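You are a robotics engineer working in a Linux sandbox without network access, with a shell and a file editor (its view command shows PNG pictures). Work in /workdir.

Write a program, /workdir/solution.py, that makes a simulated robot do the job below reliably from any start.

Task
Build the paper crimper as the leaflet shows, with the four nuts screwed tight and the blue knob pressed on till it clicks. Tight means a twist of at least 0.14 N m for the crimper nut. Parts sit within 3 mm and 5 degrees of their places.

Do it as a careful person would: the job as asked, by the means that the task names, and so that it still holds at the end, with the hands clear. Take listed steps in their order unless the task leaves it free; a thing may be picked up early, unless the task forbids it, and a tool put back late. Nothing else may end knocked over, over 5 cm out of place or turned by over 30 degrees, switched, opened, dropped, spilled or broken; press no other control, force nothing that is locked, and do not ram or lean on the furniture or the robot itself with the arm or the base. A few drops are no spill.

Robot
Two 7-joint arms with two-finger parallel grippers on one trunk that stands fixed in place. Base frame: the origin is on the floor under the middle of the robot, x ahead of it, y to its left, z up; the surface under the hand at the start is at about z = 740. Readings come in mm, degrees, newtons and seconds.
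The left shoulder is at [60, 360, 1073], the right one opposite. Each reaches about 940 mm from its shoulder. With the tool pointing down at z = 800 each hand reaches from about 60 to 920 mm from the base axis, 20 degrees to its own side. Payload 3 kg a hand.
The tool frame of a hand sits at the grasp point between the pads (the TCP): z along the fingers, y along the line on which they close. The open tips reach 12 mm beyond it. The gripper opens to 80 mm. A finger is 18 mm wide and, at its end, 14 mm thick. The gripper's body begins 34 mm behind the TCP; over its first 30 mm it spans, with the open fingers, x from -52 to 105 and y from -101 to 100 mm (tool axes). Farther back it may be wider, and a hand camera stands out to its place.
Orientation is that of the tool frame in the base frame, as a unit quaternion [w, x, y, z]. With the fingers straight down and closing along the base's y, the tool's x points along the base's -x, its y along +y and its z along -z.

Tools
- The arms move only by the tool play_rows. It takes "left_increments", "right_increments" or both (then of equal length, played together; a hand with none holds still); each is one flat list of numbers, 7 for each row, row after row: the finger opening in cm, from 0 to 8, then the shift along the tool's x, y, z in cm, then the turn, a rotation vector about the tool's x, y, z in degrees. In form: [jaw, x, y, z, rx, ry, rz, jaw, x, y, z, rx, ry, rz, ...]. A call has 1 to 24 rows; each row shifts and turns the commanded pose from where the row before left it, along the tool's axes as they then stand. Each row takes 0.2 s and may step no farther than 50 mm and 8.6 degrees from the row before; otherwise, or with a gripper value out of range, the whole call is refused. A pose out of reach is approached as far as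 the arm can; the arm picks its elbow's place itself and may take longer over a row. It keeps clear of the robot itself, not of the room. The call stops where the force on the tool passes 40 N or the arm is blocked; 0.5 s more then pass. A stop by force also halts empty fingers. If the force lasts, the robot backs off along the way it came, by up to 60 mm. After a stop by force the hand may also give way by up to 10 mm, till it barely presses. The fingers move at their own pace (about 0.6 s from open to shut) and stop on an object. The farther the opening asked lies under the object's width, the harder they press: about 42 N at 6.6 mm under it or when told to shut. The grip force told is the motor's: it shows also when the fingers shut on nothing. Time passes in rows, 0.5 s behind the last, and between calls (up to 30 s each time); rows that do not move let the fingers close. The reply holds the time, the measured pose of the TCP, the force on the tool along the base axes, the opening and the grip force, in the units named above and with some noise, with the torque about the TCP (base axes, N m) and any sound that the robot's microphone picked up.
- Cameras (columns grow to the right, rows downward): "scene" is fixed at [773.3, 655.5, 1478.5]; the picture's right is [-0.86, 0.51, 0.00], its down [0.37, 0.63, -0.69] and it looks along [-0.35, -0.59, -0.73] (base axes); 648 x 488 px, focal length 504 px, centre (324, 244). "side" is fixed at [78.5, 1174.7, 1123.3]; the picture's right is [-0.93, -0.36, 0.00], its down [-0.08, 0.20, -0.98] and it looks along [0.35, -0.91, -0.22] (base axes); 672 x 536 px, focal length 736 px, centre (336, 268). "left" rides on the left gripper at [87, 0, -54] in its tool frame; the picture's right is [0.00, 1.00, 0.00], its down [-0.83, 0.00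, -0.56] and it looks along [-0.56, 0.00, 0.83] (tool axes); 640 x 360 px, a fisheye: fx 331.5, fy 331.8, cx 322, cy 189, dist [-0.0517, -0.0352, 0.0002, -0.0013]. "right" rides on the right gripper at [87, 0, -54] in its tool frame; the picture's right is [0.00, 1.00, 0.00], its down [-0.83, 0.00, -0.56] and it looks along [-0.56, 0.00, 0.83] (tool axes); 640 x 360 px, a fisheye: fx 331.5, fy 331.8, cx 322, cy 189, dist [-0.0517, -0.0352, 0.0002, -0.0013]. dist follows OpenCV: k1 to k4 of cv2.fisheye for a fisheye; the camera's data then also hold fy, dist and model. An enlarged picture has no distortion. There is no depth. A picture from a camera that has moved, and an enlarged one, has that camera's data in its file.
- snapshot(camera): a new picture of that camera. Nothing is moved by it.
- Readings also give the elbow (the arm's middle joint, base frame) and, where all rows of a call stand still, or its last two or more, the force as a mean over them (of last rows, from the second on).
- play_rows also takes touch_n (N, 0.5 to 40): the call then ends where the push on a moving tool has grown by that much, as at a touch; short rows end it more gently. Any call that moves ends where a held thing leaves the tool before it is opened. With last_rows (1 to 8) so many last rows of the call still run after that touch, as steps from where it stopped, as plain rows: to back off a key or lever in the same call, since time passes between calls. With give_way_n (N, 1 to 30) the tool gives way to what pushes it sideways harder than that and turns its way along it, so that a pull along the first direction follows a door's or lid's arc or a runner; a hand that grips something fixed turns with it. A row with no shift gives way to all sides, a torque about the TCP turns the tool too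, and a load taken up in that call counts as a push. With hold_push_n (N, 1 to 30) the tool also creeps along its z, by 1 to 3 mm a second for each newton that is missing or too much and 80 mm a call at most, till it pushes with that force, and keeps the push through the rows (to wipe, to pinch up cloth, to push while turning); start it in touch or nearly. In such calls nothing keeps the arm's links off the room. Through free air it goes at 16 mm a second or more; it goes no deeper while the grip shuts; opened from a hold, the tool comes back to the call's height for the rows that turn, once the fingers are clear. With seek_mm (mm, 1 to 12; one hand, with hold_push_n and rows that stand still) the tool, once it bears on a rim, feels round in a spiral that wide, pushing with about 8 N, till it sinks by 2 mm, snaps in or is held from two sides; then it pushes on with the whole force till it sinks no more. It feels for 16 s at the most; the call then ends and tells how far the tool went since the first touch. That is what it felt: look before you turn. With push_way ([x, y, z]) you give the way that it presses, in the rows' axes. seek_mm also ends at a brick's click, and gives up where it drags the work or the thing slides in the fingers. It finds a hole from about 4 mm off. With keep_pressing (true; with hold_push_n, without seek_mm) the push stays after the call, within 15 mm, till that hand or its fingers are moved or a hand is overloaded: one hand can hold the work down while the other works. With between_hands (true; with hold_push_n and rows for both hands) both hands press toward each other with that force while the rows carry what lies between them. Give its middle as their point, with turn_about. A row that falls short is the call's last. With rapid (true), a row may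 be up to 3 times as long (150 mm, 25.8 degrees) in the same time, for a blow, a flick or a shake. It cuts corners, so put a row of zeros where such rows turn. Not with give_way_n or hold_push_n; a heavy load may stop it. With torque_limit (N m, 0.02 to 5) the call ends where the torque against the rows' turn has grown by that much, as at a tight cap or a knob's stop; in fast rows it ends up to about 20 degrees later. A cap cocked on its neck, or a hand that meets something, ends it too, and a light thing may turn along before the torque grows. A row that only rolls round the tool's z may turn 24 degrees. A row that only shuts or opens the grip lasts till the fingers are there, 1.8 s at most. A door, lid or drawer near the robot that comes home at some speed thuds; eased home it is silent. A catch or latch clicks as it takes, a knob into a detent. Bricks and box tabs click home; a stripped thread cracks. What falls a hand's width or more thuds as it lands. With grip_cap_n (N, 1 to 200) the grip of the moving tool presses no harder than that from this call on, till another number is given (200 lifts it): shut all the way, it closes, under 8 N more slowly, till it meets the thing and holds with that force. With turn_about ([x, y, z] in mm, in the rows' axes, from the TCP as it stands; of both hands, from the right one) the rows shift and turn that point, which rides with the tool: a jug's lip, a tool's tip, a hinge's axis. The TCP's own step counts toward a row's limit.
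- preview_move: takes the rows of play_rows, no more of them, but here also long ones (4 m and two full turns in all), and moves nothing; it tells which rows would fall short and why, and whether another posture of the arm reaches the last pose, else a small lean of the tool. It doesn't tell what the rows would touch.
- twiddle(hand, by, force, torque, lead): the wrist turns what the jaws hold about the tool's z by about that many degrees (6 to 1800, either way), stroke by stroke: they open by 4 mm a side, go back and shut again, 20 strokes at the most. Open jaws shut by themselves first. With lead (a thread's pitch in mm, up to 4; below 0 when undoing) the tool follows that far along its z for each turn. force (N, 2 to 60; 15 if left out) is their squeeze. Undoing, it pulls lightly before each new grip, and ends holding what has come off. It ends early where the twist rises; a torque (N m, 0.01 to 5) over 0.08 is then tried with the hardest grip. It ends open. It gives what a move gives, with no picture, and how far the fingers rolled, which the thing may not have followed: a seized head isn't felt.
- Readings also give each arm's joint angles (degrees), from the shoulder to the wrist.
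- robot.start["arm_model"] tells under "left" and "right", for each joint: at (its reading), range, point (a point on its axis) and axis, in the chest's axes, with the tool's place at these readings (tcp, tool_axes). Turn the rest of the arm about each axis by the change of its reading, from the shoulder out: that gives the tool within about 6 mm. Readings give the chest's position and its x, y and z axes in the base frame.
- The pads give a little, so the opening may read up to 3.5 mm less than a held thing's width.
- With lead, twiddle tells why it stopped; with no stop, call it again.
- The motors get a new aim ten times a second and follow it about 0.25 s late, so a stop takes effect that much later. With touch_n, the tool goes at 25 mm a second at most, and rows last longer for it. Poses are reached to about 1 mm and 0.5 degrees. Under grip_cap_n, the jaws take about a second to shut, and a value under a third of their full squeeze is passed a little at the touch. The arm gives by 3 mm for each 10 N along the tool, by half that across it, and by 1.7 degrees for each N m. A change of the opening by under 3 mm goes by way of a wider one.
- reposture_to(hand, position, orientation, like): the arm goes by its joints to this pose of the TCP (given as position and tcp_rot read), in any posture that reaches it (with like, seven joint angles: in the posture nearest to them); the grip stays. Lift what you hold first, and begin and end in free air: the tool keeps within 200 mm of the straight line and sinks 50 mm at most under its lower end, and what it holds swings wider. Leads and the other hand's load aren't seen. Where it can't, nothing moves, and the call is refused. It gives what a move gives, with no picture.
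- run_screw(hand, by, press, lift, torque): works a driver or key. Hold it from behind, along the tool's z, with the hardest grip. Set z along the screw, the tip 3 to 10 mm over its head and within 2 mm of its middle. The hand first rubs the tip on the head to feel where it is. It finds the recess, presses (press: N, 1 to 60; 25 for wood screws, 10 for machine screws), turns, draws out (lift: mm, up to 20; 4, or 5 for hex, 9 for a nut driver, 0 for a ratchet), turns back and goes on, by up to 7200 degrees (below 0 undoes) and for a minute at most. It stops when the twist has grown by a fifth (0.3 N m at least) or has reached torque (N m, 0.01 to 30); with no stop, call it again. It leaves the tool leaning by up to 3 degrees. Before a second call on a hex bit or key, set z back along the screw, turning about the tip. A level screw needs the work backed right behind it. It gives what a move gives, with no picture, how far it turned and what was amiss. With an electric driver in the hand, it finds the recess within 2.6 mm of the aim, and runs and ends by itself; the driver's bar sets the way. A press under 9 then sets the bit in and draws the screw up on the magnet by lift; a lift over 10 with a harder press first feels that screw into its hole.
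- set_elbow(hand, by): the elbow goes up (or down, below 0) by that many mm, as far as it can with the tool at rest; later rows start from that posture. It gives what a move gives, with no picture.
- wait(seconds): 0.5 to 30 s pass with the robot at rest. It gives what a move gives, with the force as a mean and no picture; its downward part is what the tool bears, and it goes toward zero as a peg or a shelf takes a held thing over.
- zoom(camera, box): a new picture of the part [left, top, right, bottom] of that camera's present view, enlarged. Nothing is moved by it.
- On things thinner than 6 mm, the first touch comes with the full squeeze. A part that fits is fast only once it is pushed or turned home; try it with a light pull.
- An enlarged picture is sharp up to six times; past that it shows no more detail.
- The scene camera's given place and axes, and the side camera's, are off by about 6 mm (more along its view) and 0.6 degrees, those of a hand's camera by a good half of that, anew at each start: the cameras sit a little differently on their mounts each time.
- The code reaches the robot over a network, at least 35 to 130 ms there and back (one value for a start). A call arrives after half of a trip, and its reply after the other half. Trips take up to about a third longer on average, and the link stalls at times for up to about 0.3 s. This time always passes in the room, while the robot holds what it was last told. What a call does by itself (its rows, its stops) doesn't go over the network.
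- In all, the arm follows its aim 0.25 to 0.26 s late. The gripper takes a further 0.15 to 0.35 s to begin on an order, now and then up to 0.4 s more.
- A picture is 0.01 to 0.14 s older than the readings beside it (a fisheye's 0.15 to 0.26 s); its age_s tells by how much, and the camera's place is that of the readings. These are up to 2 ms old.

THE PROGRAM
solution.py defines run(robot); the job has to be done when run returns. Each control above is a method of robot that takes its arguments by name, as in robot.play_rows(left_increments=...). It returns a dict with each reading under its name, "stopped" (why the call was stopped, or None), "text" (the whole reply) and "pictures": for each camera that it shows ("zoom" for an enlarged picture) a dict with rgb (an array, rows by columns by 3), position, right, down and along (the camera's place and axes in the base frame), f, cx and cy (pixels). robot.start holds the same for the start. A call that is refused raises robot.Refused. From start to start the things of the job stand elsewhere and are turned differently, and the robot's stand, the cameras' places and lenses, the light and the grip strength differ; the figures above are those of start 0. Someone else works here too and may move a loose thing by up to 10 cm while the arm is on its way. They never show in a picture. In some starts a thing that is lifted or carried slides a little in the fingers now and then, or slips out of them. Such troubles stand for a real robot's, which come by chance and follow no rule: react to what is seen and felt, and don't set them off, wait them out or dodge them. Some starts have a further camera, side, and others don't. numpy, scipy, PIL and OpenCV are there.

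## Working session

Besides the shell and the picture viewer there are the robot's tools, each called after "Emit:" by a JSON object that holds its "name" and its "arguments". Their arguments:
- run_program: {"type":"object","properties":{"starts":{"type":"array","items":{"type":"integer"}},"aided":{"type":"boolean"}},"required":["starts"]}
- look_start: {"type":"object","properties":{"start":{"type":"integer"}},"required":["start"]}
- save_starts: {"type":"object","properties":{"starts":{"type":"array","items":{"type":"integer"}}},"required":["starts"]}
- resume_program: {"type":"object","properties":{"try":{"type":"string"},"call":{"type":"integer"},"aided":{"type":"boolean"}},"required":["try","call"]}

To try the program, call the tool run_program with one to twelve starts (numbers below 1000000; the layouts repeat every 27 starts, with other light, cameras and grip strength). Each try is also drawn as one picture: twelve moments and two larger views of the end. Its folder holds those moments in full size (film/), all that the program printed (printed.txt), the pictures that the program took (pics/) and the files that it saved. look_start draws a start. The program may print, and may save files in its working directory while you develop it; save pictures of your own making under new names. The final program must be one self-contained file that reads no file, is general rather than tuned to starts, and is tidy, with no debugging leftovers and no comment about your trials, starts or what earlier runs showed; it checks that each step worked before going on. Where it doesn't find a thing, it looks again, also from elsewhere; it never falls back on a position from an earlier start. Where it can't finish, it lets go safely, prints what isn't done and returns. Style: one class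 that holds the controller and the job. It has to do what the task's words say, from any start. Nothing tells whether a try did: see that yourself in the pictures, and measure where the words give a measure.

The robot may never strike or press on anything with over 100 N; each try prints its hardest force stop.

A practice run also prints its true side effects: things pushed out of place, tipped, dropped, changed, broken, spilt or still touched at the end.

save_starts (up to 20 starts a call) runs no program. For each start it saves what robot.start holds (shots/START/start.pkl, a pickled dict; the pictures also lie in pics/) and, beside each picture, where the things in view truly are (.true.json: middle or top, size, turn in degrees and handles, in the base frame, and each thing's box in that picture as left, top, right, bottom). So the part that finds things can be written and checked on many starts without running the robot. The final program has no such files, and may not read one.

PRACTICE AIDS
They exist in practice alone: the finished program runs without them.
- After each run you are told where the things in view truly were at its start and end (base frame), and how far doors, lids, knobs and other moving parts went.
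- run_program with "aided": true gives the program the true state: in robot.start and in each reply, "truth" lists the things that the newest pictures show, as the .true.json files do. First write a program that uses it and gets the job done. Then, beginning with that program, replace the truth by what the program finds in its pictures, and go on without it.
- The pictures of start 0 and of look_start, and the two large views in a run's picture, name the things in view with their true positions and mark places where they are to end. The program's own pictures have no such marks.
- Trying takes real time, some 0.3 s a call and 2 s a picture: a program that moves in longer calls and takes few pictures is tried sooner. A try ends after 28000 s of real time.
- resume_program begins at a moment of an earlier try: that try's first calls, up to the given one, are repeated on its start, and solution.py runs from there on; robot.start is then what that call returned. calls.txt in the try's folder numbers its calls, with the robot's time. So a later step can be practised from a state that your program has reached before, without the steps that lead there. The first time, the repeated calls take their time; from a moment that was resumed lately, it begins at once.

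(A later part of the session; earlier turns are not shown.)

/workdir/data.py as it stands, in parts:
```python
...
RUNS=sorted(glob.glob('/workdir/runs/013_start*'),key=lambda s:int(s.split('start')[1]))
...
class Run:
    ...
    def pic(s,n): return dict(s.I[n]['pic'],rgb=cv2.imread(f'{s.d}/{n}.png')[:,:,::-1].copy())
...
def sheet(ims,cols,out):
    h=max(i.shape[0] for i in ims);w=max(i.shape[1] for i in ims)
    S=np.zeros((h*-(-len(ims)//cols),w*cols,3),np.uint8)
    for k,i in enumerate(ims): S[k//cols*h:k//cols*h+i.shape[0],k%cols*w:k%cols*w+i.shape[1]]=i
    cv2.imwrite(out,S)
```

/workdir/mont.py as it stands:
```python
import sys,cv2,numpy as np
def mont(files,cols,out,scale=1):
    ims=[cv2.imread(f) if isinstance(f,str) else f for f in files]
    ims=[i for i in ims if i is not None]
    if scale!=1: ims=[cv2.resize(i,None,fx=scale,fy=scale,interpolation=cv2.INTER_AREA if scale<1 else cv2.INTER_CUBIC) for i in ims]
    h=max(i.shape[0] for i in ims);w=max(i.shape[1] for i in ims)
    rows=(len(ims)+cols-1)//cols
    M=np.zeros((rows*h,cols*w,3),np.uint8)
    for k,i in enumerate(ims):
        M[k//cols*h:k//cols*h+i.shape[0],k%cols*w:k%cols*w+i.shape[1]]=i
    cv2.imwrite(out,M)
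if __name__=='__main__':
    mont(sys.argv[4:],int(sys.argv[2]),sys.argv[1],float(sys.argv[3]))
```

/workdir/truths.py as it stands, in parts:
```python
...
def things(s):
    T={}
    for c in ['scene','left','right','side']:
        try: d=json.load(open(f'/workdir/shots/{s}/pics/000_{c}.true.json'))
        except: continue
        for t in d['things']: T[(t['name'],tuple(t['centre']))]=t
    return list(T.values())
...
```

```bash
cd /workdir && cat src/30_view.py src/35_fit.py src/40_map.py
```

```text
# ---------------------------------------------------------------- pictures

def to_pixels(lens, points):
    """Where points, given in the camera's axes, lie in its picture."""
    flat, depth = points[..., :2], np.maximum(points[..., 2:], 1)
    if "dist" not in lens:
        return flat / depth * lens["f"] + (lens["cx"] - 0.5, lens["cy"] - 0.5)
    angle = np.arctan2(norm(flat, axis=-1, keepdims=True), depth)
    angle = angle * np.polyval([*lens["dist"][::-1], 1], angle ** 2)
    return unit(flat) * angle * (lens["f"], lens["fy"]) + (lens["cx"] - 0.5, lens["cy"] - 0.5)


def camera_of(picture):
    axes = np.stack([picture["right"], picture["down"], picture["along"]], 1)
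    return pose(Rotation.from_matrix(axes).as_matrix(), picture["position"])


def make_view(picture, camera, hidden=(), grain=1.0):
    """A picture made ready for measuring: shrunk by its grain, with these boxes masked out."""
    rgb = cv2.resize(picture["rgb"], None, fx=1 / grain, fy=1 / grain, interpolation=cv2.INTER_AREA)
    lens = {key: picture[key] / grain for key in ("f", "fy", "cx", "cy") if key in picture}
    mask = np.ones(rgb.shape[:2], np.float32)
    if "dist" in picture:
        lens["dist"] = picture["dist"]
        mask[norm(np.indices(mask.shape).T - (lens["cx"], lens["cy"]), axis=2).T > 0.9 * lens["f"]] = 0
    for points in corners(hidden):
        between = points[:, None, None] + np.linspace(0, 0.5, 3)[:, None] * (points[:, None] - points[:, None, None])
        pixels = to_pixels(lens, apply(inv(camera), between.reshape(-1, 3)))
        cv2.fillConvexPoly(mask, cv2.convexHull(np.int32(np.clip(pixels, -9000, 9000))), 0)
    features = np.log(cv2.GaussianBlur(np.float32(rgb), (0, 0), 0.7) + 15) @ FEATURE_MIX
    dy, dx = np.gradient(features, axis=(0, 1))
    field = np.dstack([(dx * dx - dy * dy).sum(2), 2 * (dx * dy).sum(2)])
    field /= (dx * dx + dy * dy).sum(2, keepdims=True) + FAINT_EDGE ** 2
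    fields = {blur: cv2.GaussianBlur(field, (0, 0), blur + 0.6) * (1 + blur / 4) for blur in (0, 2, 5)}
    return SimpleNamespace(camera=camera, lens=lens, features=features, fields=fields,
                           open=cv2.erode(mask, np.ones((5, 5)), borderValue=0))


# ---------------------------------------------------------------- edge models
# An edge sample is a 5 x 3 array: its point, its direction, the normals of the two faces that meet
# there and, for the outline of a cylinder, the signed radius by which it stands off the axis.

X, Y, Z = np.eye(3)


def straight(start, end, *faces, radius=0.0, spacing=3.5):
    start, end = np.array(start, float), np.array(end, float)
    count = max(2, round(norm(end - start) / spacing))
    return [(start + (end - start) * (i + 0.5) / count, unit(end - start), faces[0], faces[-1], (radius, 0, 0))
            for i in range(count)]


def ring(centre, radius, face, count, rim=True, turns=1.0, first=X, lobes=0.0):
    """Samples of a circle on a face; a rim is seen from its side too."""
    def point(angle):
        outward = np.cos(angle) * first + np.sin(angle) * np.cross(face, first)
        return centre + outward * (radius + lobes * np.cos(12 * angle)), outward

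    return [(point(a)[0], unit(point(a + 0.01)[0] - point(a - 0.01)[0]), face, point(a)[1] if rim else face, 0 * X)
            for a in 2 * np.pi * turns * (np.arange(count) + 0.5) / count]


def flanks(start, end, radius, spacing=3.5):
    return [edge for side in (1, -1) for edge in straight(start, end, 0 * X, radius=side * radius, spacing=spacing)]


def rectangle(x, y, z, spacing):
    return [edge for side in (1, -1) for edge in
            straight((side * x, -y, z), (side * x, y, z), Z, spacing=spacing)
            + straight((-x, side * y, z), (x, side * y, z), Z, spacing=spacing)]


def bearing_edges(kind):
    (length, width, height), edges = HALF[kind], []
    for a, b in product((1, -1), repeat=2):
        edges += straight((a * length, b * width, -height), (a * length, b * width, height), a * X, b * Y)
        edges += straight((a * length, -width, b * height), (a * length, width, b * height), a * X, b * Z)
        edges += ring(np.array([a * POST_X, 0, b * height]), 3.75, b * Z, 14, rim=False)
        notched = b in NOTCHED_FACES[kind]
        for end in (1, -1):
            edges += straight((end * 5.3 * notched, a * width, b * height), (end * length, a * width, b * height),
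                              a * Y, b * Z, spacing=5)
        if notched:
            edges += straight((a * 5.3, -width, b * height), (a * 5.3, width, b * height), b * Z, spacing=2.5)
            edges += ring(np.array([0, a * width, b * height]), 5.3, a * Y, 8, rim=False, turns=0.5, first=a * b * X)
    return edges


def roller_edges(kind):
    edges = flanks(-51 * Z, 51 * Z, 12.7, spacing=8)
    for side, end in zip((-1, 1), SHAFT_ENDS[kind]):
        edges += flanks(side * 53 * Z, (end - side * 2) * Z, 5, spacing=2.2)
        edges += ring(side * 52 * Z, 12, side * Z, 28) + ring(end * Z, 4, side * Z, 18)
    return edges


def base_edges():
    edges = rectangle(47.6, 81.6, PLATE_TOP - 0.4, 9)
    for x, y in POSTS:
        edges += ring(np.array([x, y, POST_TOP]), 2.05, Z, 12, rim=False)
        edges += flanks((x, y, POST_TOP - 16), (x, y, POST_TOP - 1.5), 2.93, spacing=2.5)
    return edges


def edge_model(edges, discs=()):
    """Edge samples, and the discs (radius, z) that hide what lies behind them."""
    return SimpleNamespace(edges=np.array(edges, np.float32).transpose(1, 0, 2), discs=discs)


MODELS = {kind: edge_model(bearing_edges(kind)) for kind in BEARINGS}
MODELS.update({kind: edge_model(roller_edges(kind), [(12, 52), (12, -52)]) for kind in ROLLERS})
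MODELS[NUT] = edge_model(
    ring(7.5 * Z, 10.6, Z, 44) + ring(-2.5 * Z, 10.6, -Z, 32) + ring(-7.5 * Z, 7, -Z, 24)
    + ring(7.5 * Z, 3.3, Z, 20, rim=False) + ring(-7.5 * Z, 3.3, -Z, 20, rim=False)
    + flanks(-2.5 * Z, 7.5 * Z, 10.85, spacing=1.5) + flanks(-7.5 * Z, -2.5 * Z, 7, spacing=1.2), [(11, -2.5)])
MODELS[KNOB] = edge_model(
    ring(15.5 * Z, 19.4, Z, 72, lobes=1.1) + ring(-0.5 * Z, 19.4, -Z, 72, lobes=1.1) + ring(-15.5 * Z, 10, -Z, 32)
    + flanks(-15.5 * Z, -0.5 * Z, 10, spacing=1.5), [(20.5, -0.5)])
MODELS[BASE] = edge_model(base_edges())
MODELS[BOARD] = edge_model(rectangle(160, 370, 0, 12))
MODELS[LEAFLET] = edge_model([edge for y in (210, -210) for edge in
                              straight((0, y, 0), (124, y, 265), LEAFLET_SLOPE[:3, 2], spacing=6)])


# ---------------------------------------------------------------- fitting a model to pictures

def sample(image, pixels, border=cv2.BORDER_CONSTANT):
    return cv2.remap(image, np.float32(pixels), None, cv2.INTER_LINEAR, borderMode=border)


def outline(model, view, frames):
    """For each pose and edge sample: its pixel, the direction across the edge there, and whether it shows."""
    points, directions, first, second, radii = model.edges
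    into = (inv(view.camera) @ frames).astype(np.float32)
    rotations, offsets = into[:, :3, :3].transpose(0, 2, 1), into[:, None, :3, 3]
    sight = -offsets @ into[:, :3, :3] - points
    points = points + radii[:, :1] * unit(np.cross(directions, sight))
    facing_us = np.maximum((first * sight).sum(2), (second * sight).sum(2)) > 0.08 * norm(offsets, axis=2)
    shows = facing_us | (radii[:, 0] != 0)
    for radius, z in model.discs:
        along = (z - points[..., 2:]) / (sight[..., 2:] + 1e-6)
        shows &= (along[..., 0] < 0.002) | (norm((points + along * sight)[..., :2], axis=2) > radius)
    pixels = to_pixels(view.lens, points @ rotations + offsets)
    ahead = to_pixels(view.lens, (points + directions) @ rotations + offsets) - pixels
    return pixels, unit(ahead[..., ::-1] * (1, -1)), shows & (sample(view.open, pixels) > 0.9)


def agreement(field, pixels, across):
    """How well the picture's edges run the model's way at these pixels, up to about 1."""
    values = sample(field, pixels)
    return values[..., 0] * (across[..., 0] ** 2 - across[..., 1] ** 2) + 2 * values[..., 1] * across.prod(-1)


def nearest_edges(view, pixels, across, reach):
    """How far across its own direction each sample finds an edge in the picture, and how clear that is."""
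    steps = np.arange(-reach - 1, reach + 1.1, 0.5)
    line = pixels[:, None] + steps[:, None] * across[:, None]
    profile = sum(sample(view.features, line + aside * across[:, None, ::-1] * (1, -1), cv2.BORDER_REPLICATE)
                  for aside in (-1.3, 0, 1.3)) / 3
    slope = norm(profile[:, 2:] - profile[:, :-2], axis=2)
    before, here, after = slope[:, :-2], slope[:, 1:-1], slope[:, 2:]
    distance = steps[2:-2] + np.clip(0.25 * (before - after) / np.minimum(before - 2 * here + after, -1e-6), -0.5, 0.5)
    merit = np.where((here >= before) & (here > after), np.sqrt(here) * np.exp(-(distance / reach) ** 2), 0)
    best = np.arange(len(pixels)), merit.argmax(1)
    return distance[best], (merit[best] > 0) * here[best] ** 2 / (here[best] ** 2 + FAINT_EDGE ** 2)


def fit(kind, views, guess, spread, axes=np.eye(4), search=True):
    """The pose near a guess at which a model meets the edges in the pictures, and a score up to 1.

    The spread tells how far the guess may be off: three shifts and three turns, in the given axes.
    """
    model, spread, random = MODELS[kind], np.array(spread, float), np.random.default_rng(0)
    pivot = pose(axes[:3, :3], guess[:3, 3])

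    def frames(changes):
        steps = np.tile(np.eye(4), (len(changes), 1, 1))
        steps[:, :3, :3] = Rotation.from_rotvec(changes[:, 3:] * spread[3:], degrees=True).as_matrix()
        steps[:, :3, 3] = changes[:, :3] * spread[:3]
        return pivot @ steps @ inv(pivot) @ guess

    def rate(changes, blur):
        total = count = 0
        for view in views:
            pixels, across, shows = outline(sparse, view, frames(changes))
            total = total + (agreement(view.fields[blur], pixels, across) * shows).sum(1)
            count = count + shows.sum(1)
        return total / (count + 5) - 0.002 * (changes ** 2).sum(1)

    best, sparse = np.zeros((1, 6)), SimpleNamespace(edges=model.edges[:, ::2], discs=model.discs)
    for scatter, blur in SEARCH_STAGES if search else ():
        changes = np.r_[best, best[random.integers(len(best), size=200)] + scatter * random.normal(size=(200, 6))]
        best = changes[np.argsort(-rate(changes, blur))[:10]]
    change = best[0]
    for reach in (5, 4, 3, 2.5, 2, 2):
        slopes, misses, weights = [], [], []
        for view in views:
            pixels, across, shows = outline(model, view, frames(change + np.r_[[np.zeros(6)], 0.01 * np.eye(6)]))
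            if shows[0].any():
                pixels, across = pixels[:, shows[0]], across[0, shows[0]]
                miss, clear = nearest_edges(view, pixels[0], across, reach)
                slopes += list(((pixels[1:] - pixels[0]) * across).sum(2).T / 0.01)
                misses += list(miss)
                weights += list(clear * (agreement(view.fields[0], pixels[:1] + miss[:, None] * across, across)[0] > 0)
                                / (1 + (2 * miss / reach) ** 2) ** 2)
        if len(misses) < 10:
            return guess, 0.0
        weighted = np.array(slopes).T * weights / 4
        change = change + np.linalg.solve(weighted @ slopes + np.eye(6), weighted @ misses - change)
    return frames(change[None])[0], np.mean(weights)


# ---------------------------------------------------------------- the map of the table

MAP_CELL = 2.0
MAP = np.stack(np.meshgrid(np.arange(150, 950, MAP_CELL), np.arange(-700, 660, MAP_CELL), TABLE_Z + 20,
                           indexing="ij"), -1)[:, :, 0].astype(np.float32)
COLOUR = {LOWER: "black", MIDDLE: "yellow", CAP: "red", NUT: "yellow", KNOB: "blue", DRIVE: "steel", TOP: "steel"}
COLOURS = ["unseen", "ground", "steel", "black", "yellow", "red", "blue"]


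def from_above(view):
    """A picture's features laid on the map, and how steeply it sees each cell (0 where it does not)."""
    pixels = to_pixels(view.lens, apply(inv(view.camera), MAP))
    steepness = unit(view.camera[:3, 3] - MAP)[..., 2]
    return sample(view.features, pixels, cv2.BORDER_REPLICATE), steepness * (sample(view.open, pixels) > 0.9)


def greenest_place(views):
    """The middle of the largest deep teal patch, which is the crimper's plate."""
    total, weight = 0, 1e-6
    for view in views:
        features, steepness = from_above(view)
        total, weight = total + features[..., 1:].sum(2) * steepness ** 8, weight + steepness ** 8
    tint = cv2.GaussianBlur(np.maximum(total / weight, -0.6), (0, 0), 28 / MAP_CELL)
    return MAP[np.unravel_index(tint.argmin(), tint.shape)]


def colours_of(features, wood):
    """The index into COLOURS of each cell, judged against the colour of the wooden board."""
    light, red, yellow = np.moveaxis(features - wood, 2, 0)
    grey = (abs(red + 0.17) < 0.08) & (abs(yellow + 0.37) < 0.13)
    level = cv2.blur(light - 1.6 * np.minimum(red + 0.18, 0), (2, 2))
    around = cv2.dilate(cv2.medianBlur(np.float32(level), 5), np.ones((19, 19)))
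    ribs = cv2.blur(abs(light - cv2.blur(light, (3, 3))) * grey, (7, 7))
    masks = [grey & (ribs > 0.02) & (cv2.blur(light, (5, 5)) > -0.35), grey & (level < np.minimum(around - 0.33, -0.15)),
             (yellow - 2 * red > 0.2) & (yellow > -0.15), (red > 0.25) & (yellow < 0.4), yellow < -0.68]
    result = np.ones(light.shape, np.uint8)
    for index, mask in enumerate(masks, 2):
        mask = cv2.morphologyEx(np.uint8(mask), cv2.MORPH_CLOSE, np.ones((3, 3)))
        result[cv2.morphologyEx(mask, cv2.MORPH_OPEN, np.ones((3, 3))) > 0] = index
    return result


def patches(chart, colour):
    """The patches of one colour: each with a level pose whose x runs along it, a length, a width and an area."""
    found = []
    for contour in cv2.findContours(np.uint8(chart == COLOURS.index(colour)), cv2.RETR_EXTERNAL,
                                    cv2.CHAIN_APPROX_SIMPLE)[0]:
        middle, size, angle = cv2.minAreaRect(MAP[contour[:, 0, 1], contour[:, 0, 0], :2])
        area = (cv2.contourArea(contour) + cv2.arcLength(contour, True) / 2) * MAP_CELL ** 2
        if area > 120:
            frame = shift(*middle, MAP[0, 0, 2]) @ turn(z=angle + 90 * (size[1] > size[0]))
            found.append(SimpleNamespace(frame=frame, length=max(size) + MAP_CELL, width=min(size) + MAP_CELL, area=area))
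    return found
```

```bash
cd /workdir && cat src/50_motion.py dev_collect.py data.py t_cal.py t_map.py
```

```text
class CrimperBuilder:
    def __init__(self, robot):
        self.robot, self.state = robot, robot.start
        self.opening = {hand: 80.0 for hand in HANDS}
        self.mount = {hand: MOUNT for hand in HANDS}
        self.load = {hand: [] for hand in HANDS}
        self.base = self.board = self.leaflet = None
        self.built = []

    # ------------------------------------------------------------ moving

    def tool(self, hand):
        rotation = Rotation.from_quat(np.roll(self.state[hand + "_tcp_rot"], -1)).as_matrix()
        return pose(rotation, self.state[hand + "_position"])

    def rows(self, hand, path):
        steps = [inv(last) @ tool for last, tool in zip([self.tool(hand)] + path, path)]
        return [[self.opening[hand] / 10, *step[:3, 3] / 10, *rotation_vector(step)] for step in steps]

    def play(self, hand, path, rest=0, **options):
        """Moves a hand along a path and rests for some rows; tells whether it got through."""
        rows = self.rows(hand, path) + rest * [[self.opening[hand] / 10] + 6 * [0.0]]
        for first in range(0, len(rows), 24):
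            increments = {hand + "_increments": np.ravel(rows[first:first + 24]).tolist()}
            self.state = self.robot.play_rows(**increments, **options)
            if self.state["stopped"]:
                return False
        return True

    def move(self, hand, goal, step=45.0, rest=0, **options):
        return self.play(hand, tool_line(hand, [self.tool(hand), goal], step), rest, **options)

    def set_fingers(self, hand, opening):
        self.opening[hand] = opening
        self.play(hand, [], rest=2)

    def reaches(self, hand, stops):
        if max(strain(hand, stop) for stop in stops) > 1:
            return False
        path = tool_line(hand, [self.tool(hand)] + stops, 400, 60)
        reply = self.robot.preview_move(**{hand + "_increments": np.ravel(self.rows(hand, path)).tolist()})
        return "fall short" not in reply["text"]

    def tall_things(self):
        if self.base is None:
            return []
        things = [box(self.base, (-48, -82, 0), (48, 82, PLATE_TOP))]
        things += [box(self.base, (x - 3, y - 3, 0), (x + 3, y + 3, POST_TOP)) for x, y in POSTS]
        for kind, seat in self.built:
            things += list(moved(self.base @ seat, part_boxes(kind)))
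        return things + list(moved(self.leaflet, LEAFLET_BODY))

    def route(self, hand, goal):
        """A path to a pose in free air that passes over the loose parts and clear of all else, or None."""
        start = self.tool(hand)
        shape = HAND_BODY + finger_boxes(max(self.opening[hand], self.state[hand + "_finger_gap"])) + self.load[hand]
        things = self.tall_things() + [box(np.eye(4), (0, -900, 0), (1200, 900, TABLE_Z + 42))]

        def room(tool):
            return clearance(moved(tool, shape), things)

        needed = min(15, room(start) - 1, room(goal) - 1)
        for height, detour in ((0, 0), (860, 0), (900, 0), (940, 0), (900, 100), (940, 180), (1000, 100), (1050, 0)):
            stops = [shift(z=max(0, height - end[2, 3])) @ end for end in (start, goal)]
            if detour:
                middle = np.mean([tool_coordinates(hand, stop) for stop in stops], 0)
                stops.insert(1, tool_pose(middle[:3] - (detour, 0, 0), middle[3], middle[4:]))
            stops = [start] + [stop for stop in stops if stop is not None and min(
                norm(stop - start), norm(stop - goal)) > 1] + [goal]
            if all(room(tool) >= needed for tool in tool_line(hand, stops, 20)):
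                return tool_line(hand, stops)
        return None

    def travel(self, hand, goal):
        """Takes a hand to a pose in free air, with the other one out of the way."""
        other = OTHER[hand]
        if self.tool(other)[1, 3] * SIDE[other] < PARKING[1] - 60:
            self.park(other)
        self.follow_route(hand, goal)

    def park(self, hand):
        self.follow_route(hand, tool_pose(np.multiply(PARKING, (1, SIDE[hand], 1))))

    def follow_route(self, hand, goal):
        path = self.route(hand, goal)
        if path is None:
            raise RuntimeError(f"no clear way for the {hand} hand")
        if not self.play(hand, path, rest=1):
            raise RuntimeError(f"the {hand} hand was stopped on its way: {self.state['stopped']}")

    # ------------------------------------------------------------ looking

    def zoom(self, hand, points):
        """An enlarged picture of the region that holds these points."""
        lens = self.robot.start["pictures"][hand]
        pixels = to_pixels(lens, apply(inv(self.tool(hand) @ self.mount[hand]), points))
        size = np.array(lens["rgb"].shape[1::-1])
        side = np.clip(np.ptp(pixels, axis=0).max(), 60, size.min())
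        corner = np.clip((pixels.min(0) + pixels.max(0) - side) / 2, 0, size - side)
        return self.robot.zoom(camera=hand, box=[int(v) for v in (*corner, *corner + side)])["pictures"]["zoom"]

    def viewpoints(self, point, span):
        """A hand and two poses side by side from which it sees a place on the table."""
        options = []
        for hand, twist, (ahead, swing) in product(HANDS, (0, 45, -45, 90, -90), ((26, 0), (38, 0), (38, 20))):
            tool = facing(point, 205 + span / 2, twist, turn(z=twist)[:3, 1] * swing, ahead)
            pair = [tool @ shift(y=side * 45) for side in (1, -1)]
            pair.sort(key=lambda stop: norm((stop - self.tool(hand))[:3, 3]))
            away = abs(point[1] - 360 * SIDE[hand]) / 500
            options.append((max(strain(hand, stop) for stop in pair) + away + abs(twist) / 200 + (ahead + swing) / 100,
                            hand, pair))
        things, shape = self.tall_things(), HAND_BODY + finger_boxes(80)
        for _, hand, pair in sorted(options, key=lambda option: option[0]):
            if all(clearance(moved(stop, shape), things) > 15 for stop in pair) and self.reaches(hand, pair):
                return hand, pair
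        raise RuntimeError("no pose from which to see that place")

import pickle,time,json
_f=open("log.txt","w")
def L(*a): print(*a,file=_f,flush=True)
def run(robot):
    c=CrimperBuilder(robot)
    T={}
    def note(r):
        for t in r.get('truth',[]):
            if not any(k[0]==t['name'] and norm(np.subtract(k[1],t['centre']))<12 for k in T): T[(t['name'],tuple(t['centre']))]=t
    note(robot.start)
    index=[]
    def keep(name,hand,pic,**kw):
        cv2.imwrite(f'{name}.png',pic['rgb'][:,:,::-1])
        index.append(dict(name=name,hand=hand,tool=c.tool(hand),gap=c.state[hand+'_finger_gap'],pic={k:v for k,v in pic.items() if k!='rgb'},**kw))
    def snap(name,hand,**kw):
        r=robot.snapshot(camera=hand);note(r);keep(name,hand,r['pictures'][hand],**kw)
    for h in HANDS: keep('start_'+h,h,robot.start['pictures'][h])
    n=0
    for hand,y,xs in (('right',-280,(1,0)),('left',380,(1,0)),('left',60,(0,1))):
        for far in xs:
            c.travel(hand,facing((680,y,750),440) if far else facing((360,y,750),400,swing=(0,25,0)))
            snap(f'survey{n}',hand);n+=1
    get=lambda n:[t for t in T.values() if n in t['name']]
    b=get('base')[0]['centre'];c.base=shift(b[0],b[1],749)
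    l=get('leaflet')[0];c.leaflet=shift(*l['centre'][:2],740)@turn(z=l['yaw']+90)@shift(x=-96)
    tips=apply(c.base,[(x*1.8,y*1.25,z) for x,y in POSTS for z in (70,105)])
    mid=apply(c.base,(0,0,POST_TOP))
    L('t',c.state['t'])
    def cal(hand):
        for i,(d,tw,sw) in enumerate(((270,0,(0,0,0)),(190,70,(0,0,0)),(180,0,(0,30,0)),(190,-70,(0,0,0)),(170,0,(0,-12,0)))):
            g=facing(mid,d,tw,sw,27)
            L('cal',hand,i,strain(hand,g),clearance(moved(g,HAND_BODY+finger_boxes(80)),c.tall_things()))
            c.travel(hand,g); L('   err',(c.tool(hand)-g)[:3,3].round(1),c.state[hand+'_joint angles'])
            keep(f'cal_{hand}{i}',hand,c.zoom(hand,tips))
        L('t',c.state['t'])
    cal('left');done=['left']
    parts=[t for t in T.values() if t['name'] in HALF or t['name'] in('crimper nut','winding knob')]
    parts.sort(key=lambda t:-t['centre'][1])
    for k,t in enumerate(parts):
        p=np.array([*t['centre'][:2],757.]);span={'roller':100,'nut':25,'knob':38}.get(t['name'].split()[-1],50)
        try:
            hand,pair=c.viewpoints(p,span)
            for j,g in enumerate(pair):
                c.travel(hand,g)
                keep(f'part{k}_{j}',hand,c.zoom(hand,p+span*np.r_[np.eye(3),-np.eye(3)]*(1,1,.5)),truth=t)
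            snap(f'part{k}_raw',hand,truth=t)
            L(k,t['name'],t['centre'],hand,tool_coordinates(hand,g).round(),(c.tool(hand)-g)[:3,3].round(1),c.state[hand+'_joint angles'],c.state['t'])
        except Exception as e: L(k,t,'FAIL',repr(e))
    cal('right')
    pickle.dump((index,list(T.values())),open('index.pkl','wb'))
import pickle,glob,os,time
exec(''.join(open(f).read() for f in sorted(glob.glob('/workdir/src/[1-4]*.py'))))
from mont import mont
RUNS=sorted(glob.glob('/workdir/runs/013_start*'),key=lambda s:int(s.split('start')[1]))
KIND={'crimper nut':NUT,'winding knob':KNOB}
class Run:
    def __init__(s,d):
        s.d=d;idx,s.T=pickle.load(open(d+'/index.pkl','rb'));s.I={i['name']:i for i in idx};s.n=d.split('start')[1]
        s.mount={h:MOUNT for h in HANDS}
        if os.path.exists(d+'/mount.pkl'): s.mount=pickle.load(open(d+'/mount.pkl','rb'))
        s.bias={h:np.array(s.I['start_'+h]['pic']['position'])-(s.I['start_'+h]['tool']@MOUNT)[:3,3] for h in HANDS}
    def get(s,n): return [t for t in s.T if n in t['name']]
    def pic(s,n): return dict(s.I[n]['pic'],rgb=cv2.imread(f'{s.d}/{n}.png')[:,:,::-1].copy())
    def tool(s,n):
        i=s.I[n]; t=camera_of(i['pic'])@inv(MOUNT); t[:3,3]=i['tool'][:3,3]; return t
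    def view(s,n,grain=1,hidden=[]):
        i=s.I[n];t=s.tool(n)
        v=make_view(s.pic(n),t@s.mount[i['hand']],list(moved(t,finger_boxes(i['gap'])))+list(hidden),grain);v.tool=t;v.rgb=s.pic(n)['rgb'];v.grain=grain
        return v
def draw(v,kind,frame,txt='',size=320):
    im=cv2.resize(v.rgb[:,:,::-1],None,fx=2/v.grain,fy=2/v.grain).copy()
    px,ac,sh=outline(MODELS[kind],v,frame[None])
    for p,a in zip(px[0][sh[0]],ac[0][sh[0]]):
        t=a[::-1]*(1,-1)*1.2
        cv2.line(im,tuple(np.int32((p+.5-t)*2*16-8)),tuple(np.int32((p+.5+t)*2*16-8)),(0,255,0) if kind!=BASE else (0,0,255),1,cv2.LINE_AA,4)
    if size: im=cv2.resize(im,(size,size*im.shape[0]//im.shape[1]),interpolation=cv2.INTER_AREA)
    cv2.putText(im,txt,(3,14),0,0.45,(255,255,255),1,cv2.LINE_AA)
    return im
def sheet(ims,cols,out):
    h=max(i.shape[0] for i in ims);w=max(i.shape[1] for i in ims)
    S=np.zeros((h*-(-len(ims)//cols),w*cols,3),np.uint8)
    for k,i in enumerate(ims): S[k//cols*h:k//cols*h+i.shape[0],k%cols*w:k%cols*w+i.shape[1]]=i
    cv2.imwrite(out,S)
from data import *
np.set_printoptions(precision=2,suppress=True,linewidth=200)
def calibrate(views,base,use):
    sights=[]
    for v in views:
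        F,s=fit(BASE,[v],base,(5,5,5,.5,.5,1.5))
        sights.append((v.tool,apply(inv(v.camera)@F,MARKS),s))
    def un(p): return MOUNT@shift(*p[:3])@turn(*p[3:6]), base@shift(*p[6:9])@turn(z=p[9])
    def res(p):
        m,b=un(p)
        return np.r_[np.ravel([(unit(apply(inv(t@m)@b,MARKS))-unit(P))*200/0.2 for t,P,s in sights]),p/[4,4,6,.6,.6,.6,20,20,10,5]]
    o=least_squares(res,np.zeros(10),loss='soft_l1')
    return o.x,*un(o.x),np.sqrt(np.mean(o.fun[:-10]**2))*.2
MARKS=np.array([(x,y,POST_TOP) for x,y in POSTS]+[(x*1.9,y*1.3,PLATE_TOP) for x,y in POSTS])
for d in RUNS:
    r=Run(d);r.mount={h:MOUNT for h in HANDS};b=r.get('base')[0]['centre'];B=shift(b[0],b[1],749);M={}
    for h in HANDS:
        out=[]
        for use in (0,1):
            V=[r.view(f'cal_{h}{k}') for k in range(5)]
            if use:
                for k,v in enumerate(V):
                    c=camera_of(r.pic(f'cal_{h}{k}'));c[:3,3]-=r.bias[h];v.camera=c;v.tool=c@inv(MOUNT)
            x,m,bb,e=calibrate(V,B,use);out.append(f'{x[6:]} e {e:.2f}')
            if not use: M[h]=m
        print(r.n,h,x[:6],*out)
    pickle.dump(M,open(d+'/mount.pkl','wb'))
for d in RUNS[:3]:
  r=Run(d)
  print(np.array([np.array(r.I[n]['pic']['position'])-(r.tool(n)@MOUNT)[:3,3]-r.bias['left'] for n in [f'cal_left{k}' for k in range(5)]+[f'part{k}_{j}' for k in range(3) for j in (0,1,'raw')]]).T)
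from data import *
import sys
np.set_printoptions(precision=1,suppress=True,linewidth=200)
PAL=np.array([(40,0,40),(170,170,170),(255,0,255),(0,0,0),(0,220,255),(0,0,255),(255,0,0)],np.uint8)
def paint(r,chart,quality,n,board,hid):
    v=r.view(n,hidden=hid);f,st=from_above(v)
    local=apply(inv(board),MAP);on=(abs(local[...,0])<150)&(abs(local[...,1])<360)&(abs(local[...,1])>125)&(st>.5)
    if on.sum()<300: return
    c=colours_of(f,np.median(f[on],0))
    m=(st>np.minimum(quality,.8))&(st>.55)
    chart[m]=c[m];quality[m]=st[m]
def survey(r):
    b=np.array(r.get('base')[0]['centre']);b[2]=749;l=r.get('leaflet')[0]
    B=shift(*b);Lf=shift(*l['centre'][:2],740)@turn(z=l['yaw']+90)@shift(x=-96)
    hid=[box(B,(-48,-82,0),(48,82,14))]+[box(B,(x-3,y-3,0),(x+3,y+3,98)) for x,y in POSTS]+list(moved(Lf,LEAFLET_BODY))
    chart=np.zeros(MAP.shape[:2],np.uint8);q=np.zeros(chart.shape)
    for k in range(6): paint(r,chart,q,f'survey{k}',B,hid)
    return chart,q,B,Lf,hid
if __name__=='__main__':
  ims=[];i2=[]
  for d in RUNS:
    r=Run(d);chart,q,B,Lf,hid=survey(r)
    if len(sys.argv)>1:
        M=r.mount;r.mount={h:MOUNT for h in HANDS};V=[r.view(f'survey{k}') for k in range(6)]
        t=time.time();g=greenest_place(V);F,s=fit(BASE,V,shift(*g[:2],749),(10,10,2,.1,.1,6))
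        r.mount=M;V=[r.view(f'survey{k}') for k in range(6)]
        G,s2=fit(BOARD,V,B@shift(5,-8),(20,20,.5,.05,.05,3));H,s3=fit(LEAFLET,V,B@shift(170,0,-9),(15,40,.5,.05,.5,2))
        print(r.n,g-B[:3,3],(F-B)[:3,3],round(heading(F),1),round(s,2),'board',(G-B)[:3,3],round(heading(G),1),round(s2,2),'leaf',(H-Lf)[:3,3],round(heading(H)-heading(Lf),1),round(s3,2),round(time.time()-t,1))
    im=PAL[chart]
    for t in r.T: cv2.circle(im,(int((t['centre'][1]+700)/2),int((t['centre'][0]-150)/2)),2,(0,160,0),-1)
    ims.append(cv2.resize(im,None,fx=.75,fy=.75,interpolation=cv2.INTER_AREA))
  sheet(ims,3,'v/a.png')
```

```bash
cd /workdir && cat lib0.py lib1.py exp1.py exp2.py | head -400; cat truths.py; ls runs; ls shots | head -50
```

```text
import numpy as np, cv2, pickle, time
from scipy.spatial.transform import Rotation as Rot
DOWN=np.diag([-1.,1,-1])
_f=open("log.txt","w")
def L(*a): print(*a,file=_f,flush=True)
def quat2R(q): return Rot.from_quat([q[1],q[2],q[3],q[0]]).as_matrix()
def rz(a): return Rot.from_euler('z',a,degrees=True).as_matrix()
def ry(a): return Rot.from_euler('y',a,degrees=True).as_matrix()
def rx(a): return Rot.from_euler('x',a,degrees=True).as_matrix()
class C:
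    def __init__(s,robot):
        s.r=robot; s.last=robot.start; s.jaw={'left':80,'right':80}; s.n=0
    def pose(s,h): return np.array(s.last[h+'_position'],float),quat2R(s.last[h+'_tcp_rot'])
    def rows(s,h,p,R,jaw=None,step=45,astep=8):
        p0,R0=s.pose(h)
        if jaw is not None: s.jaw[h]=jaw
        if R is None: R=R0
        p=np.array(p,float)
        rv=Rot.from_matrix(R0.T@R).as_rotvec(degrees=True)
        n=int(max(1,np.ceil(np.linalg.norm(p-p0)/step),np.ceil(np.linalg.norm(rv)/astep)))
        out=[];Rc=R0
        for i in range(n):
            d=Rc.T@((p-p0)/n)/10
            out.append([s.jaw[h]/10,*d,*(rv/n)])
            Rc=Rc@Rot.from_rotvec(rv/n,degrees=True).as_matrix()
        return out
    def move(s,h,p,R=None,jaw=None,step=45,astep=8,**kw):
        rows=s.rows(h,p,R,jaw,step,astep)
        for i in range(0,len(rows),24):
            s.last=s.r.play_rows(**{h+'_increments':[float(x) for r in rows[i:i+24] for x in r]},**kw)
            if s.last['stopped']: break
        L("move",h,np.round(p,1),"->",s.last[h+"_position"],s.last["stopped"],s.last["t"])
        return s.last
    def save(s,pic,name):
        cv2.imwrite(name+'.png',pic['rgb'][:,:,::-1]); pickle.dump(pic,open(name+'.pkl','wb'))
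    def snap(s,cam,name):
        r=s.r.snapshot(camera=cam); s.save(r['pictures'][cam],name); return r
    def zoom(s,cam,box,name):
        r=s.r.zoom(camera=cam,box=box); s.save(r['pictures']['zoom'],name); return r
def lookpose(cam,target,R):
    return np.array(cam)-R@np.array([87,0,-54.])
def proj(pic,P):
    d=np.array(P,float)-pic['position']
    x,y,z=d@pic['right'],d@pic['down'],d@pic['along']
    if 'dist' in pic:
        r=np.hypot(x,y);t=np.arctan2(r,z);k=pic['dist']
        td=t*(1+k[0]*t**2+k[1]*t**4+k[2]*t**6+k[3]*t**8)
        s=td/np.maximum(r,1e-9)
        return np.stack([pic['cx']+pic['f']*x*s,pic['cy']+pic['fy']*y*s],-1)
    return np.stack([pic['cx']+pic['f']*x/z,pic['cy']+pic['f']*y/z],-1)
def zoomat(c,cam,P,rad,name,pic=None):
    if pic is None: pic=c.r.snapshot(camera=cam)['pictures'][cam]
    u=proj(pic,P); d=np.linalg.norm(np.array(P)-pic['position']); w=pic['f']*rad/d
    H,W=pic['rgb'].shape[:2]
    box=[int(max(0,u[0]-w)),int(max(0,u[1]-w)),int(min(W,u[0]+w)),int(min(H,u[1]+w))]
    try:
        r=c.zoom(cam,box,name); pass
    except Exception as e: print(name,'fail',e)
    return pic
def aim(c,h,P,dist,yaw,tilt,jaw=None):
    R=rz(yaw)@ry(-tilt)@DOWN
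    along=R@np.array([-0.5627,0,0.8267])
    cam=np.array(P)-dist*along
    return c.move(h,cam-R@np.array([87,0,-54.]),R,jaw)
class D(C):
    def __init__(s,robot):
        super().__init__(robot); s.cmd={h:s.pose(h) for h in('left','right')}
    def call(s,name,h,**kw):
        s.last=getattr(s.r,name)(**kw)
        t=s.last['text']
        extra=[l for l in t.split('\n') if not l.startswith(('left_','right_','chest','t:','left joints','right joints','stops so'))]
        r=s.last
        L('   ',name,r['t'],r[h+'_position'],r[h+'_tcp_rot'],'F',r[h+'_force'],'M',r[h+'_wrist_torque'],'gap',r[h+'_finger_gap'],r[h+'_grasp_force'],extra or '')
        return r
    def move(s,h,p=None,R=None,jaw=None,step=45,astep=8,hold=0,**kw):
        p0,R0=s.cmd[h]
        if jaw is not None: s.jaw[h]=jaw
        if R is None: R=R0
        p=np.array(p0 if p is None else p,float)
        rv=Rot.from_matrix(R0.T@R).as_rotvec(degrees=True)
        n=int(max(1,np.ceil(np.linalg.norm(p-p0)/step),np.ceil(np.linalg.norm(rv)/astep)))
        rows=[];Rc=R0
        for i in range(n):
            rows.append([s.jaw[h]/10,*(Rc.T@((p-p0)/n)/10),*(rv/n)])
            Rc=Rc@Rot.from_rotvec(rv/n,degrees=True).as_matrix()
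        rows+=[[s.jaw[h]/10,0,0,0,0,0,0]]*hold
        L('move',h,np.round(p,1),kw or '')
        s.cmd[h]=(p,R)
        for i in range(0,len(rows),24):
            r=s.call('play_rows',h,**{h+'_increments':[float(x) for r in rows[i:i+24] for x in r]},**kw)
            if r['stopped'] or 'hold_push_n' in kw or 'give_way_n' in kw: s.cmd[h]=s.pose(h)
            if r['stopped']: break
        return s.last
    def truth(s,name,cam='scene'):
        t=[(t['centre'],t['yaw'],t['tilt']) for t in s.r.snapshot(camera=cam)['truth'] if name in t['name']]
        L('TRUTH',name,t); return t
def nearest_yaw(a,lo,hi,per=180):
    while a>hi:a-=per
    while a<lo:a+=per
    return a
def settle(c,h,p,down=2.0):
    # approach p from above in steps, correcting sideways
    p=np.array(p,float); off=np.zeros(3)
    for k in (2,1,0):
        r=c.move(h,p+[0,0,down*k]+off,step=10,hold=2)
        e=p+[0,0,down*k]-np.array(r[h+'_position']); 
        if k: off+=e*[0.8,0.8,0]
    return off
def run(robot):
    c=D(robot)
    T=robot.start['truth']
    get=lambda n:[t for t in T if t['name']==n]
    bx,by,_=get('crimper base')[0]['centre']
    for rows in ([8,10,0,0,0,0,0, 8,0,0,0,0,0,170],[8,-70,0,10,0,0,0, 8,0,0,0,0,0,-170,8,0,0,0,0,0,-170],[8,0,0,10,0,0,0]):
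        t=time.time();r=robot.preview_move(left_increments=rows); L('PREVIEW',time.time()-t,{k:v for k,v in r.items()})
    def bearing(t,side,seat,name):
        h='left';x,y,z=t['centre'];H=t['size'][2];top=z+H/2
        R=rz(nearest_yaw(t['yaw']+90,-90,90))@DOWN
        c.move(h,[x,y,900],R,jaw=40)
        c.move(h,[x,y,top+30])
        settle(c,h,[x,y,top+1],6)
        c.move(h,jaw=0,hold=3)
        c.move(h,[x,y,900])
        c.move(h,[bx,by+62*side,900],DOWN)
        o=settle(c,h,[bx,by+62*side,847+H+3])
        c.move(h,o+[bx,by+62*side,{761:815,785:817,812:842}[seat]],step=4)
        c.move(h,jaw=35,hold=3)
        c.move(h,[bx,by+62*side,900])
    def roller(t,seat,name):
        h='right';x,y,z=t['centre'];y=by-235
        R=rz(90)@DOWN
        c.move(h,[x,y,900],R,jaw=50)
        c.move(h,[x,y,800],hold=1)
        c.move(h,[x,y,z+2],step=10,hold=1)
        c.move(h,jaw=0,hold=3)
        c.move(h,[x,y,900],step=20)
        c.move(h,[bx,by,900])
        c.move(h,[bx,by,860],hold=2)
        c.move(h,[bx,by,seat+5.5],step=4)
        c.move(h,jaw=40,hold=3)
        c.move(h,[bx,by,920])
        c.move(h,[400,-400,1000],DOWN)
    c.move('right',[400,-400,1000],DOWN)
    away=lambda:c.move('left',[450,350,1000],DOWN)
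    for t,s in zip(get('lower bearing'),(1,-1)): bearing(t,s,761,f'low{s}')
    away();roller(get('drive roller')[0],785,'dr')
    for t,s in zip(get('middle bearing'),(1,-1)): bearing(t,s,785,f'mid{s}')
    away();roller(get('top roller')[0],812,'tr')
    for t,s in zip(get('bearing cap'),(1,-1)): bearing(t,s,812,f'cap{s}')
    away()
    c.truth('bear');c.truth('roller');c.truth('base');c.truth('nut')
    L('NUT')
    h='left'
    x,y=343,27
    R=rz(0)@DOWN
    c.move(h,[x,y,900],R,jaw=40)
    c.move(h,[x,y,790],hold=1)
    settle(c,h,[x,y,764],5)
    c.move(h,jaw=0,hold=3)
    c.move(h,[x,y,900])
    c.move(h,[bx-25,by+62,900],rz(90)@DOWN)
    o=settle(c,h,[bx-25,by+62,865])
    c.zoom(h,[242,200,402,360],'a')
    c.truth('nut',h)
    c.move(h,o+[bx-25,by+62,835],step=1.5,touch_n=3)
    c.zoom(h,[242,200,402,360],'c')
    c.truth('nut',h)
    c.move(h,hold=4,hold_push_n=4)
    for i in range(4):
        c.move(h,None,rz(-60)@c.cmd[h][1],astep=15,hold_push_n=4)
    c.truth('nut',h)
    c.zoom(h,[242,200,402,360],'d')
    c.move(h,jaw=30,hold=3)
    c.truth('nut',h)
    c.move(h,None,rz(150)@c.cmd[h][1],astep=8)
    for k in range(5):
        r=c.call('twiddle',h,hand=h,by=720 if k==0 else 1800,force=15,torque=0.2,lead=1.0)
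        c.truth('nut',h)
        c.zoom(h,[242,200,402,360],f'e{k}')
        if 'twist' in r['text'] or 'nothing' in r['text']: break
    c.cmd[h]=c.pose(h)
    c.move(h,c.cmd[h][0]+[0,0,60],jaw=30)
    away()
def run(robot):
    c=D(robot); c.jaw={'left':30,'right':40}
    B=c.truth('base')
    ro=c.truth('drive')[0][0]; bx,by=ro[0],ro[1]+13
    h='right'
    k=np.array([415,-72,772.]);R1=ry(-25)@DOWN;zt=R1[:,2]
    c.move(h,[400,-150,950],R1,jaw=60)
    c.move(h,k-zt*100,R1,jaw=60)
    c.move(h,k-zt*30,hold=1)
    r=c.move(h,k-zt*12,hold=2);o=(k-zt*12-r[h+'_position'])*0.8
    r=c.move(h,k-zt*2+o,step=10,hold=1)
    c.move(h,jaw=0,hold=3)
    c.move(h,k-zt*2+[-10,0,130])
    c.truth('knob',h)
    R2=rz(-90)@ry(65)@DOWN
    c.move(h,[bx,by-200,880],R2)
    g=np.array([bx,by-100-23,787])-R2[:,2]*2
    c.move(h,g+[0,-20,0],step=20,hold=1)
    # left backing
    RL=rz(90)@ry(65)@DOWN
    c.move('left',[bx,by+200,900],RL,jaw=24)
    c.move('left',[bx,by+100,795],hold=1)
    c.move('left',[bx,by+70,795],step=2,touch_n=3)
    c.zoom('left',[202,120,442,360],'l')
    for d in (12,8,4):
        kk=np.array(c.truth('knob',h)[0][0])
        e=np.array([bx,by-115.5-d,787])-kk
        c.move(h,c.cmd[h][0]+e,step=3,hold=2)
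    c.zoom(h,[202,120,442,360],'k1')
    c.truth('knob',h)
    c.move(h,c.cmd[h][0]+[0,30,0],step=1.5,touch_n=5)
    c.zoom(h,[202,120,442,360],'k2')
    c.truth('knob',h)
    for i in range(20):
        a=[]
        kw={}
        for hh,s in (('left',-1),('right',1)):
            p,R=c.cmd[hh]; d=np.array([0,s*1.0,0]); c.cmd[hh]=(p+d,R)
            kw[hh+'_increments']=[c.jaw[hh]/10,*map(float,R.T@d/10),0,0,0]+[c.jaw[hh]/10,0,0,0,0,0,0]*2
        r=c.call('play_rows',h,**kw); L('      left',r['left_position'],r['left_force'])
        if 'click' in r['text'] or r['stopped']: break
    c.zoom(h,[202,120,442,360],'k3')
    c.truth('knob',h);c.truth('base',h);c.truth('drive',h)
    c.move(h,jaw=60,hold=3)
    c.move(h,c.cmd[h][0]-R2[:,2]*60)
    c.move('left',c.cmd['left'][0]-RL[:,2]*60)
    c.truth('knob',h)
import json,numpy as np
def things(s):
    T={}
    for c in ['scene','left','right','side']:
        try: d=json.load(open(f'/workdir/shots/{s}/pics/000_{c}.true.json'))
        except: continue
        for t in d['things']: T[(t['name'],tuple(t['centre']))]=t
    return list(T.values())
if __name__=='__main__':
  for s in range(27):
    T=things(s); g=lambda n:[t for t in T if n in t['name']][0]
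    b=np.array(g('base')['centre'])
    P=[t for t in T if t['name'] in('lower bearing','middle bearing','bearing cap','crimper nut','winding knob')]
    def pts(t):
        a=np.radians(t['yaw']+90);c=np.array(t['centre'][:2])
        if 'bearing' in t['name']: return c+np.outer(np.linspace(-27,27,10),[np.cos(a),np.sin(a)]),8
        return c[None],t['size'][0]/2
    m=min((np.linalg.norm(pts(p)[0][:,None]-pts(q)[0],axis=2).min()-pts(p)[1]-pts(q)[1]) for i,p in enumerate(P) for q in P[:i])
    print(s,len(P),b,'mingap %.0f'%m,'drive',np.array(g('drive')['centre'])-b,g('drive')['yaw'],'top',np.array(g('top r')['centre'])-b,g('top r')['yaw'],'knob',np.array(g('knob')['centre'])-b,'board',(np.array(g('board')['centre'])-b)[:2],'leaf',(np.array(g('leaf')['centre'])-b)[:2],g('leaf')['yaw'])
003_start0
004_start0
005_start0
005_start4
006_start2
007_start2
008_start2
009_start2
010_start2
011_start2
012_start2
013_start0
013_start10
013_start12
013_start15
013_start16
013_start18
013_start21
013_start3
013_start5
013_start6
013_start7
013_start8
0
1
10
11
12
13
14
15
16
17
18
19
2
20
21
22
23
24
25
26
27
28
29
3
30
31
32
33
34
35
36
37
38
39
4
5
6
7
8
9
```

View /workdir/start0/pics/000_scene.png

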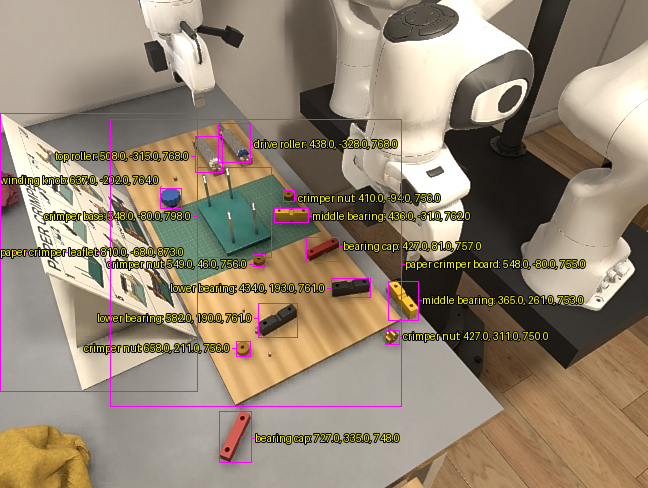

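```bash
cd /workdir && cat > t_list.py <<'E'
from truths import *
for s in range(27):
    T=things(s); g=lambda n:[t for t in T if n in t['name']][0]
    b=np.array(g('base')['centre'])
    P=[t for t in T if t['name'] in('lower bearing','middle bearing','bearing cap','crimper nut','winding knob')]
    print(s,b[:2],len(P),' | '.join(f"{t['name'].split()[0][:3] if 'nut' not in t['name'] else 'nut'} {int(t['centre'][0]-b[0])},{int(t['centre'][1]-b[1])},{t['centre'][2]:.0f} t{t.get('tilt')}" for t in P if t.get('tilt',0)>1))
print(T[0]); print([t for t in T if 'bearing' in t['name']][0])
E
python3 t_list.py
```

```text
0 [548. -80.] 11 nut -121,391,750 t90
1 [548.  20.] 11 
2 [498. -30.] 11 
3 [448. -30.] 11 mid -192,188,748 t90 | mid 51,373,761 t13
4 [548. -80.] 11 
5 [548. -80.] 11 low 46,406,748 t90
6 [ 598. -180.] 11 low 79,380,759 t15
7 [448. -30.] 11 nut -65,379,750 t54
8 [648. -30.] 11 
9 [ 498. -180.] 11 
10 [448. -30.] 11 mid 183,282,748 t90 | bea -13,390,754 t10
11 [448. -80.] 11 low -171,120,758 t16
12 [448. -30.] 11 mid 174,331,760 t11 | bea -178,200,748 t90
13 [448. -30.] 11 low 114,387,758 t10
14 [448. -30.] 11 mid -168,123,761 t13
15 [448. -30.] 11 mid -193,320,748 t90
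16 [448. -30.] 11 
17 [598. -30.] 11 low 118,396,757 t9
18 [498. -30.] 11 low 24,407,748 t90 | bea -184,4,748 t90
19 [ 548. -180.] 11 low -101,390,757 t11 | mid 172,309,760 t12 | mid -165,82,761 t13
20 [498. -80.] 11 low -172,25,758 t13
21 [448. -80.] 11 mid -199,289,748 t90
22 [ 498. -130.] 11 low 1,376,760 t14
23 [ 598. -130.] 11 
24 [ 498. -130.] 11 bea -164,266,756 t17
25 [ 598. -130.] 11 bea -176,164,753 t13
26 [ 498. -130.] 11 
{'name': 'lower bearing', 'centre': [449.0, 26.0, 761.0], 'size': [16.0, 70.0, 24.0], 'yaw': -83.0, 'tilt': 0, 'foot_top_z': [749.0, 773.0], 'box': [301, 258, 330, 309]}
{'name': 'lower bearing', 'centre': [449.0, 26.0, 761.0], 'size': [16.0, 70.0, 24.0], 'yaw': -83.0, 'tilt': 0, 'foot_top_z': [749.0, 773.0], 'box': [301, 258, 330, 309]}
```

```bash
cd /workdir && cat > t_sheet.py <<'E'
from data import *
r=Run(RUNS[0]);ims=[]
for n in r.I:
    if n.startswith('part') and n.endswith('_0'):
        im=cv2.resize(r.pic(n)['rgb'][:,:,::-1],(300,300));cv2.putText(im,r.I[n]['truth']['name'],(3,14),0,.5,(255,255,255));ims.append(im);print(n,r.pic(n)['rgb'].shape,r.I[n]['pic']['f'],r.I[n]['truth']['centre'],r.I[n]['truth']['yaw'])
sheet(ims,5,'v/a.png')
E
python3 t_sheet.py
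```

```text
part0_0 (640, 640, 3) 1372.1 [727.0, 335.0, 748.0] 130.0
part1_0 (640, 640, 3) 2387.5 [427.0, 311.0, 750.0] 7.0
part2_0 (640, 640, 3) 1378.7 [365.0, 261.0, 753.0] 177.0
part3_0 (640, 640, 3) 2387.5 [658.0, 211.0, 756.0] -2.0
part4_0 (640, 640, 3) 1386.7 [434.0, 193.0, 761.0] 70.0
part5_0 (640, 640, 3) 1369.5 [582.0, 190.0, 761.0] 96.0
part6_0 (640, 640, 3) 1385.4 [427.0, 81.0, 757.0] 93.0
part7_0 (640, 640, 3) 2387.5 [549.0, 46.0, 756.0] -175.0
part8_0 (640, 640, 3) 1795.1 [436.0, -31.0, 762.0] -120.0
part9_0 (640, 640, 3) 2387.5 [410.0, -94.0, 756.0] 179.0
part10_0 (640, 640, 3) 1820.2 [637.0, -202.0, 764.0] -59.0
part11_0 (640, 640, 3) 677.3 [508.0, -315.0, 768.0] -179.0
part12_0 (640, 640, 3) 695.1 [438.0, -328.0, 768.0] -177.0
```

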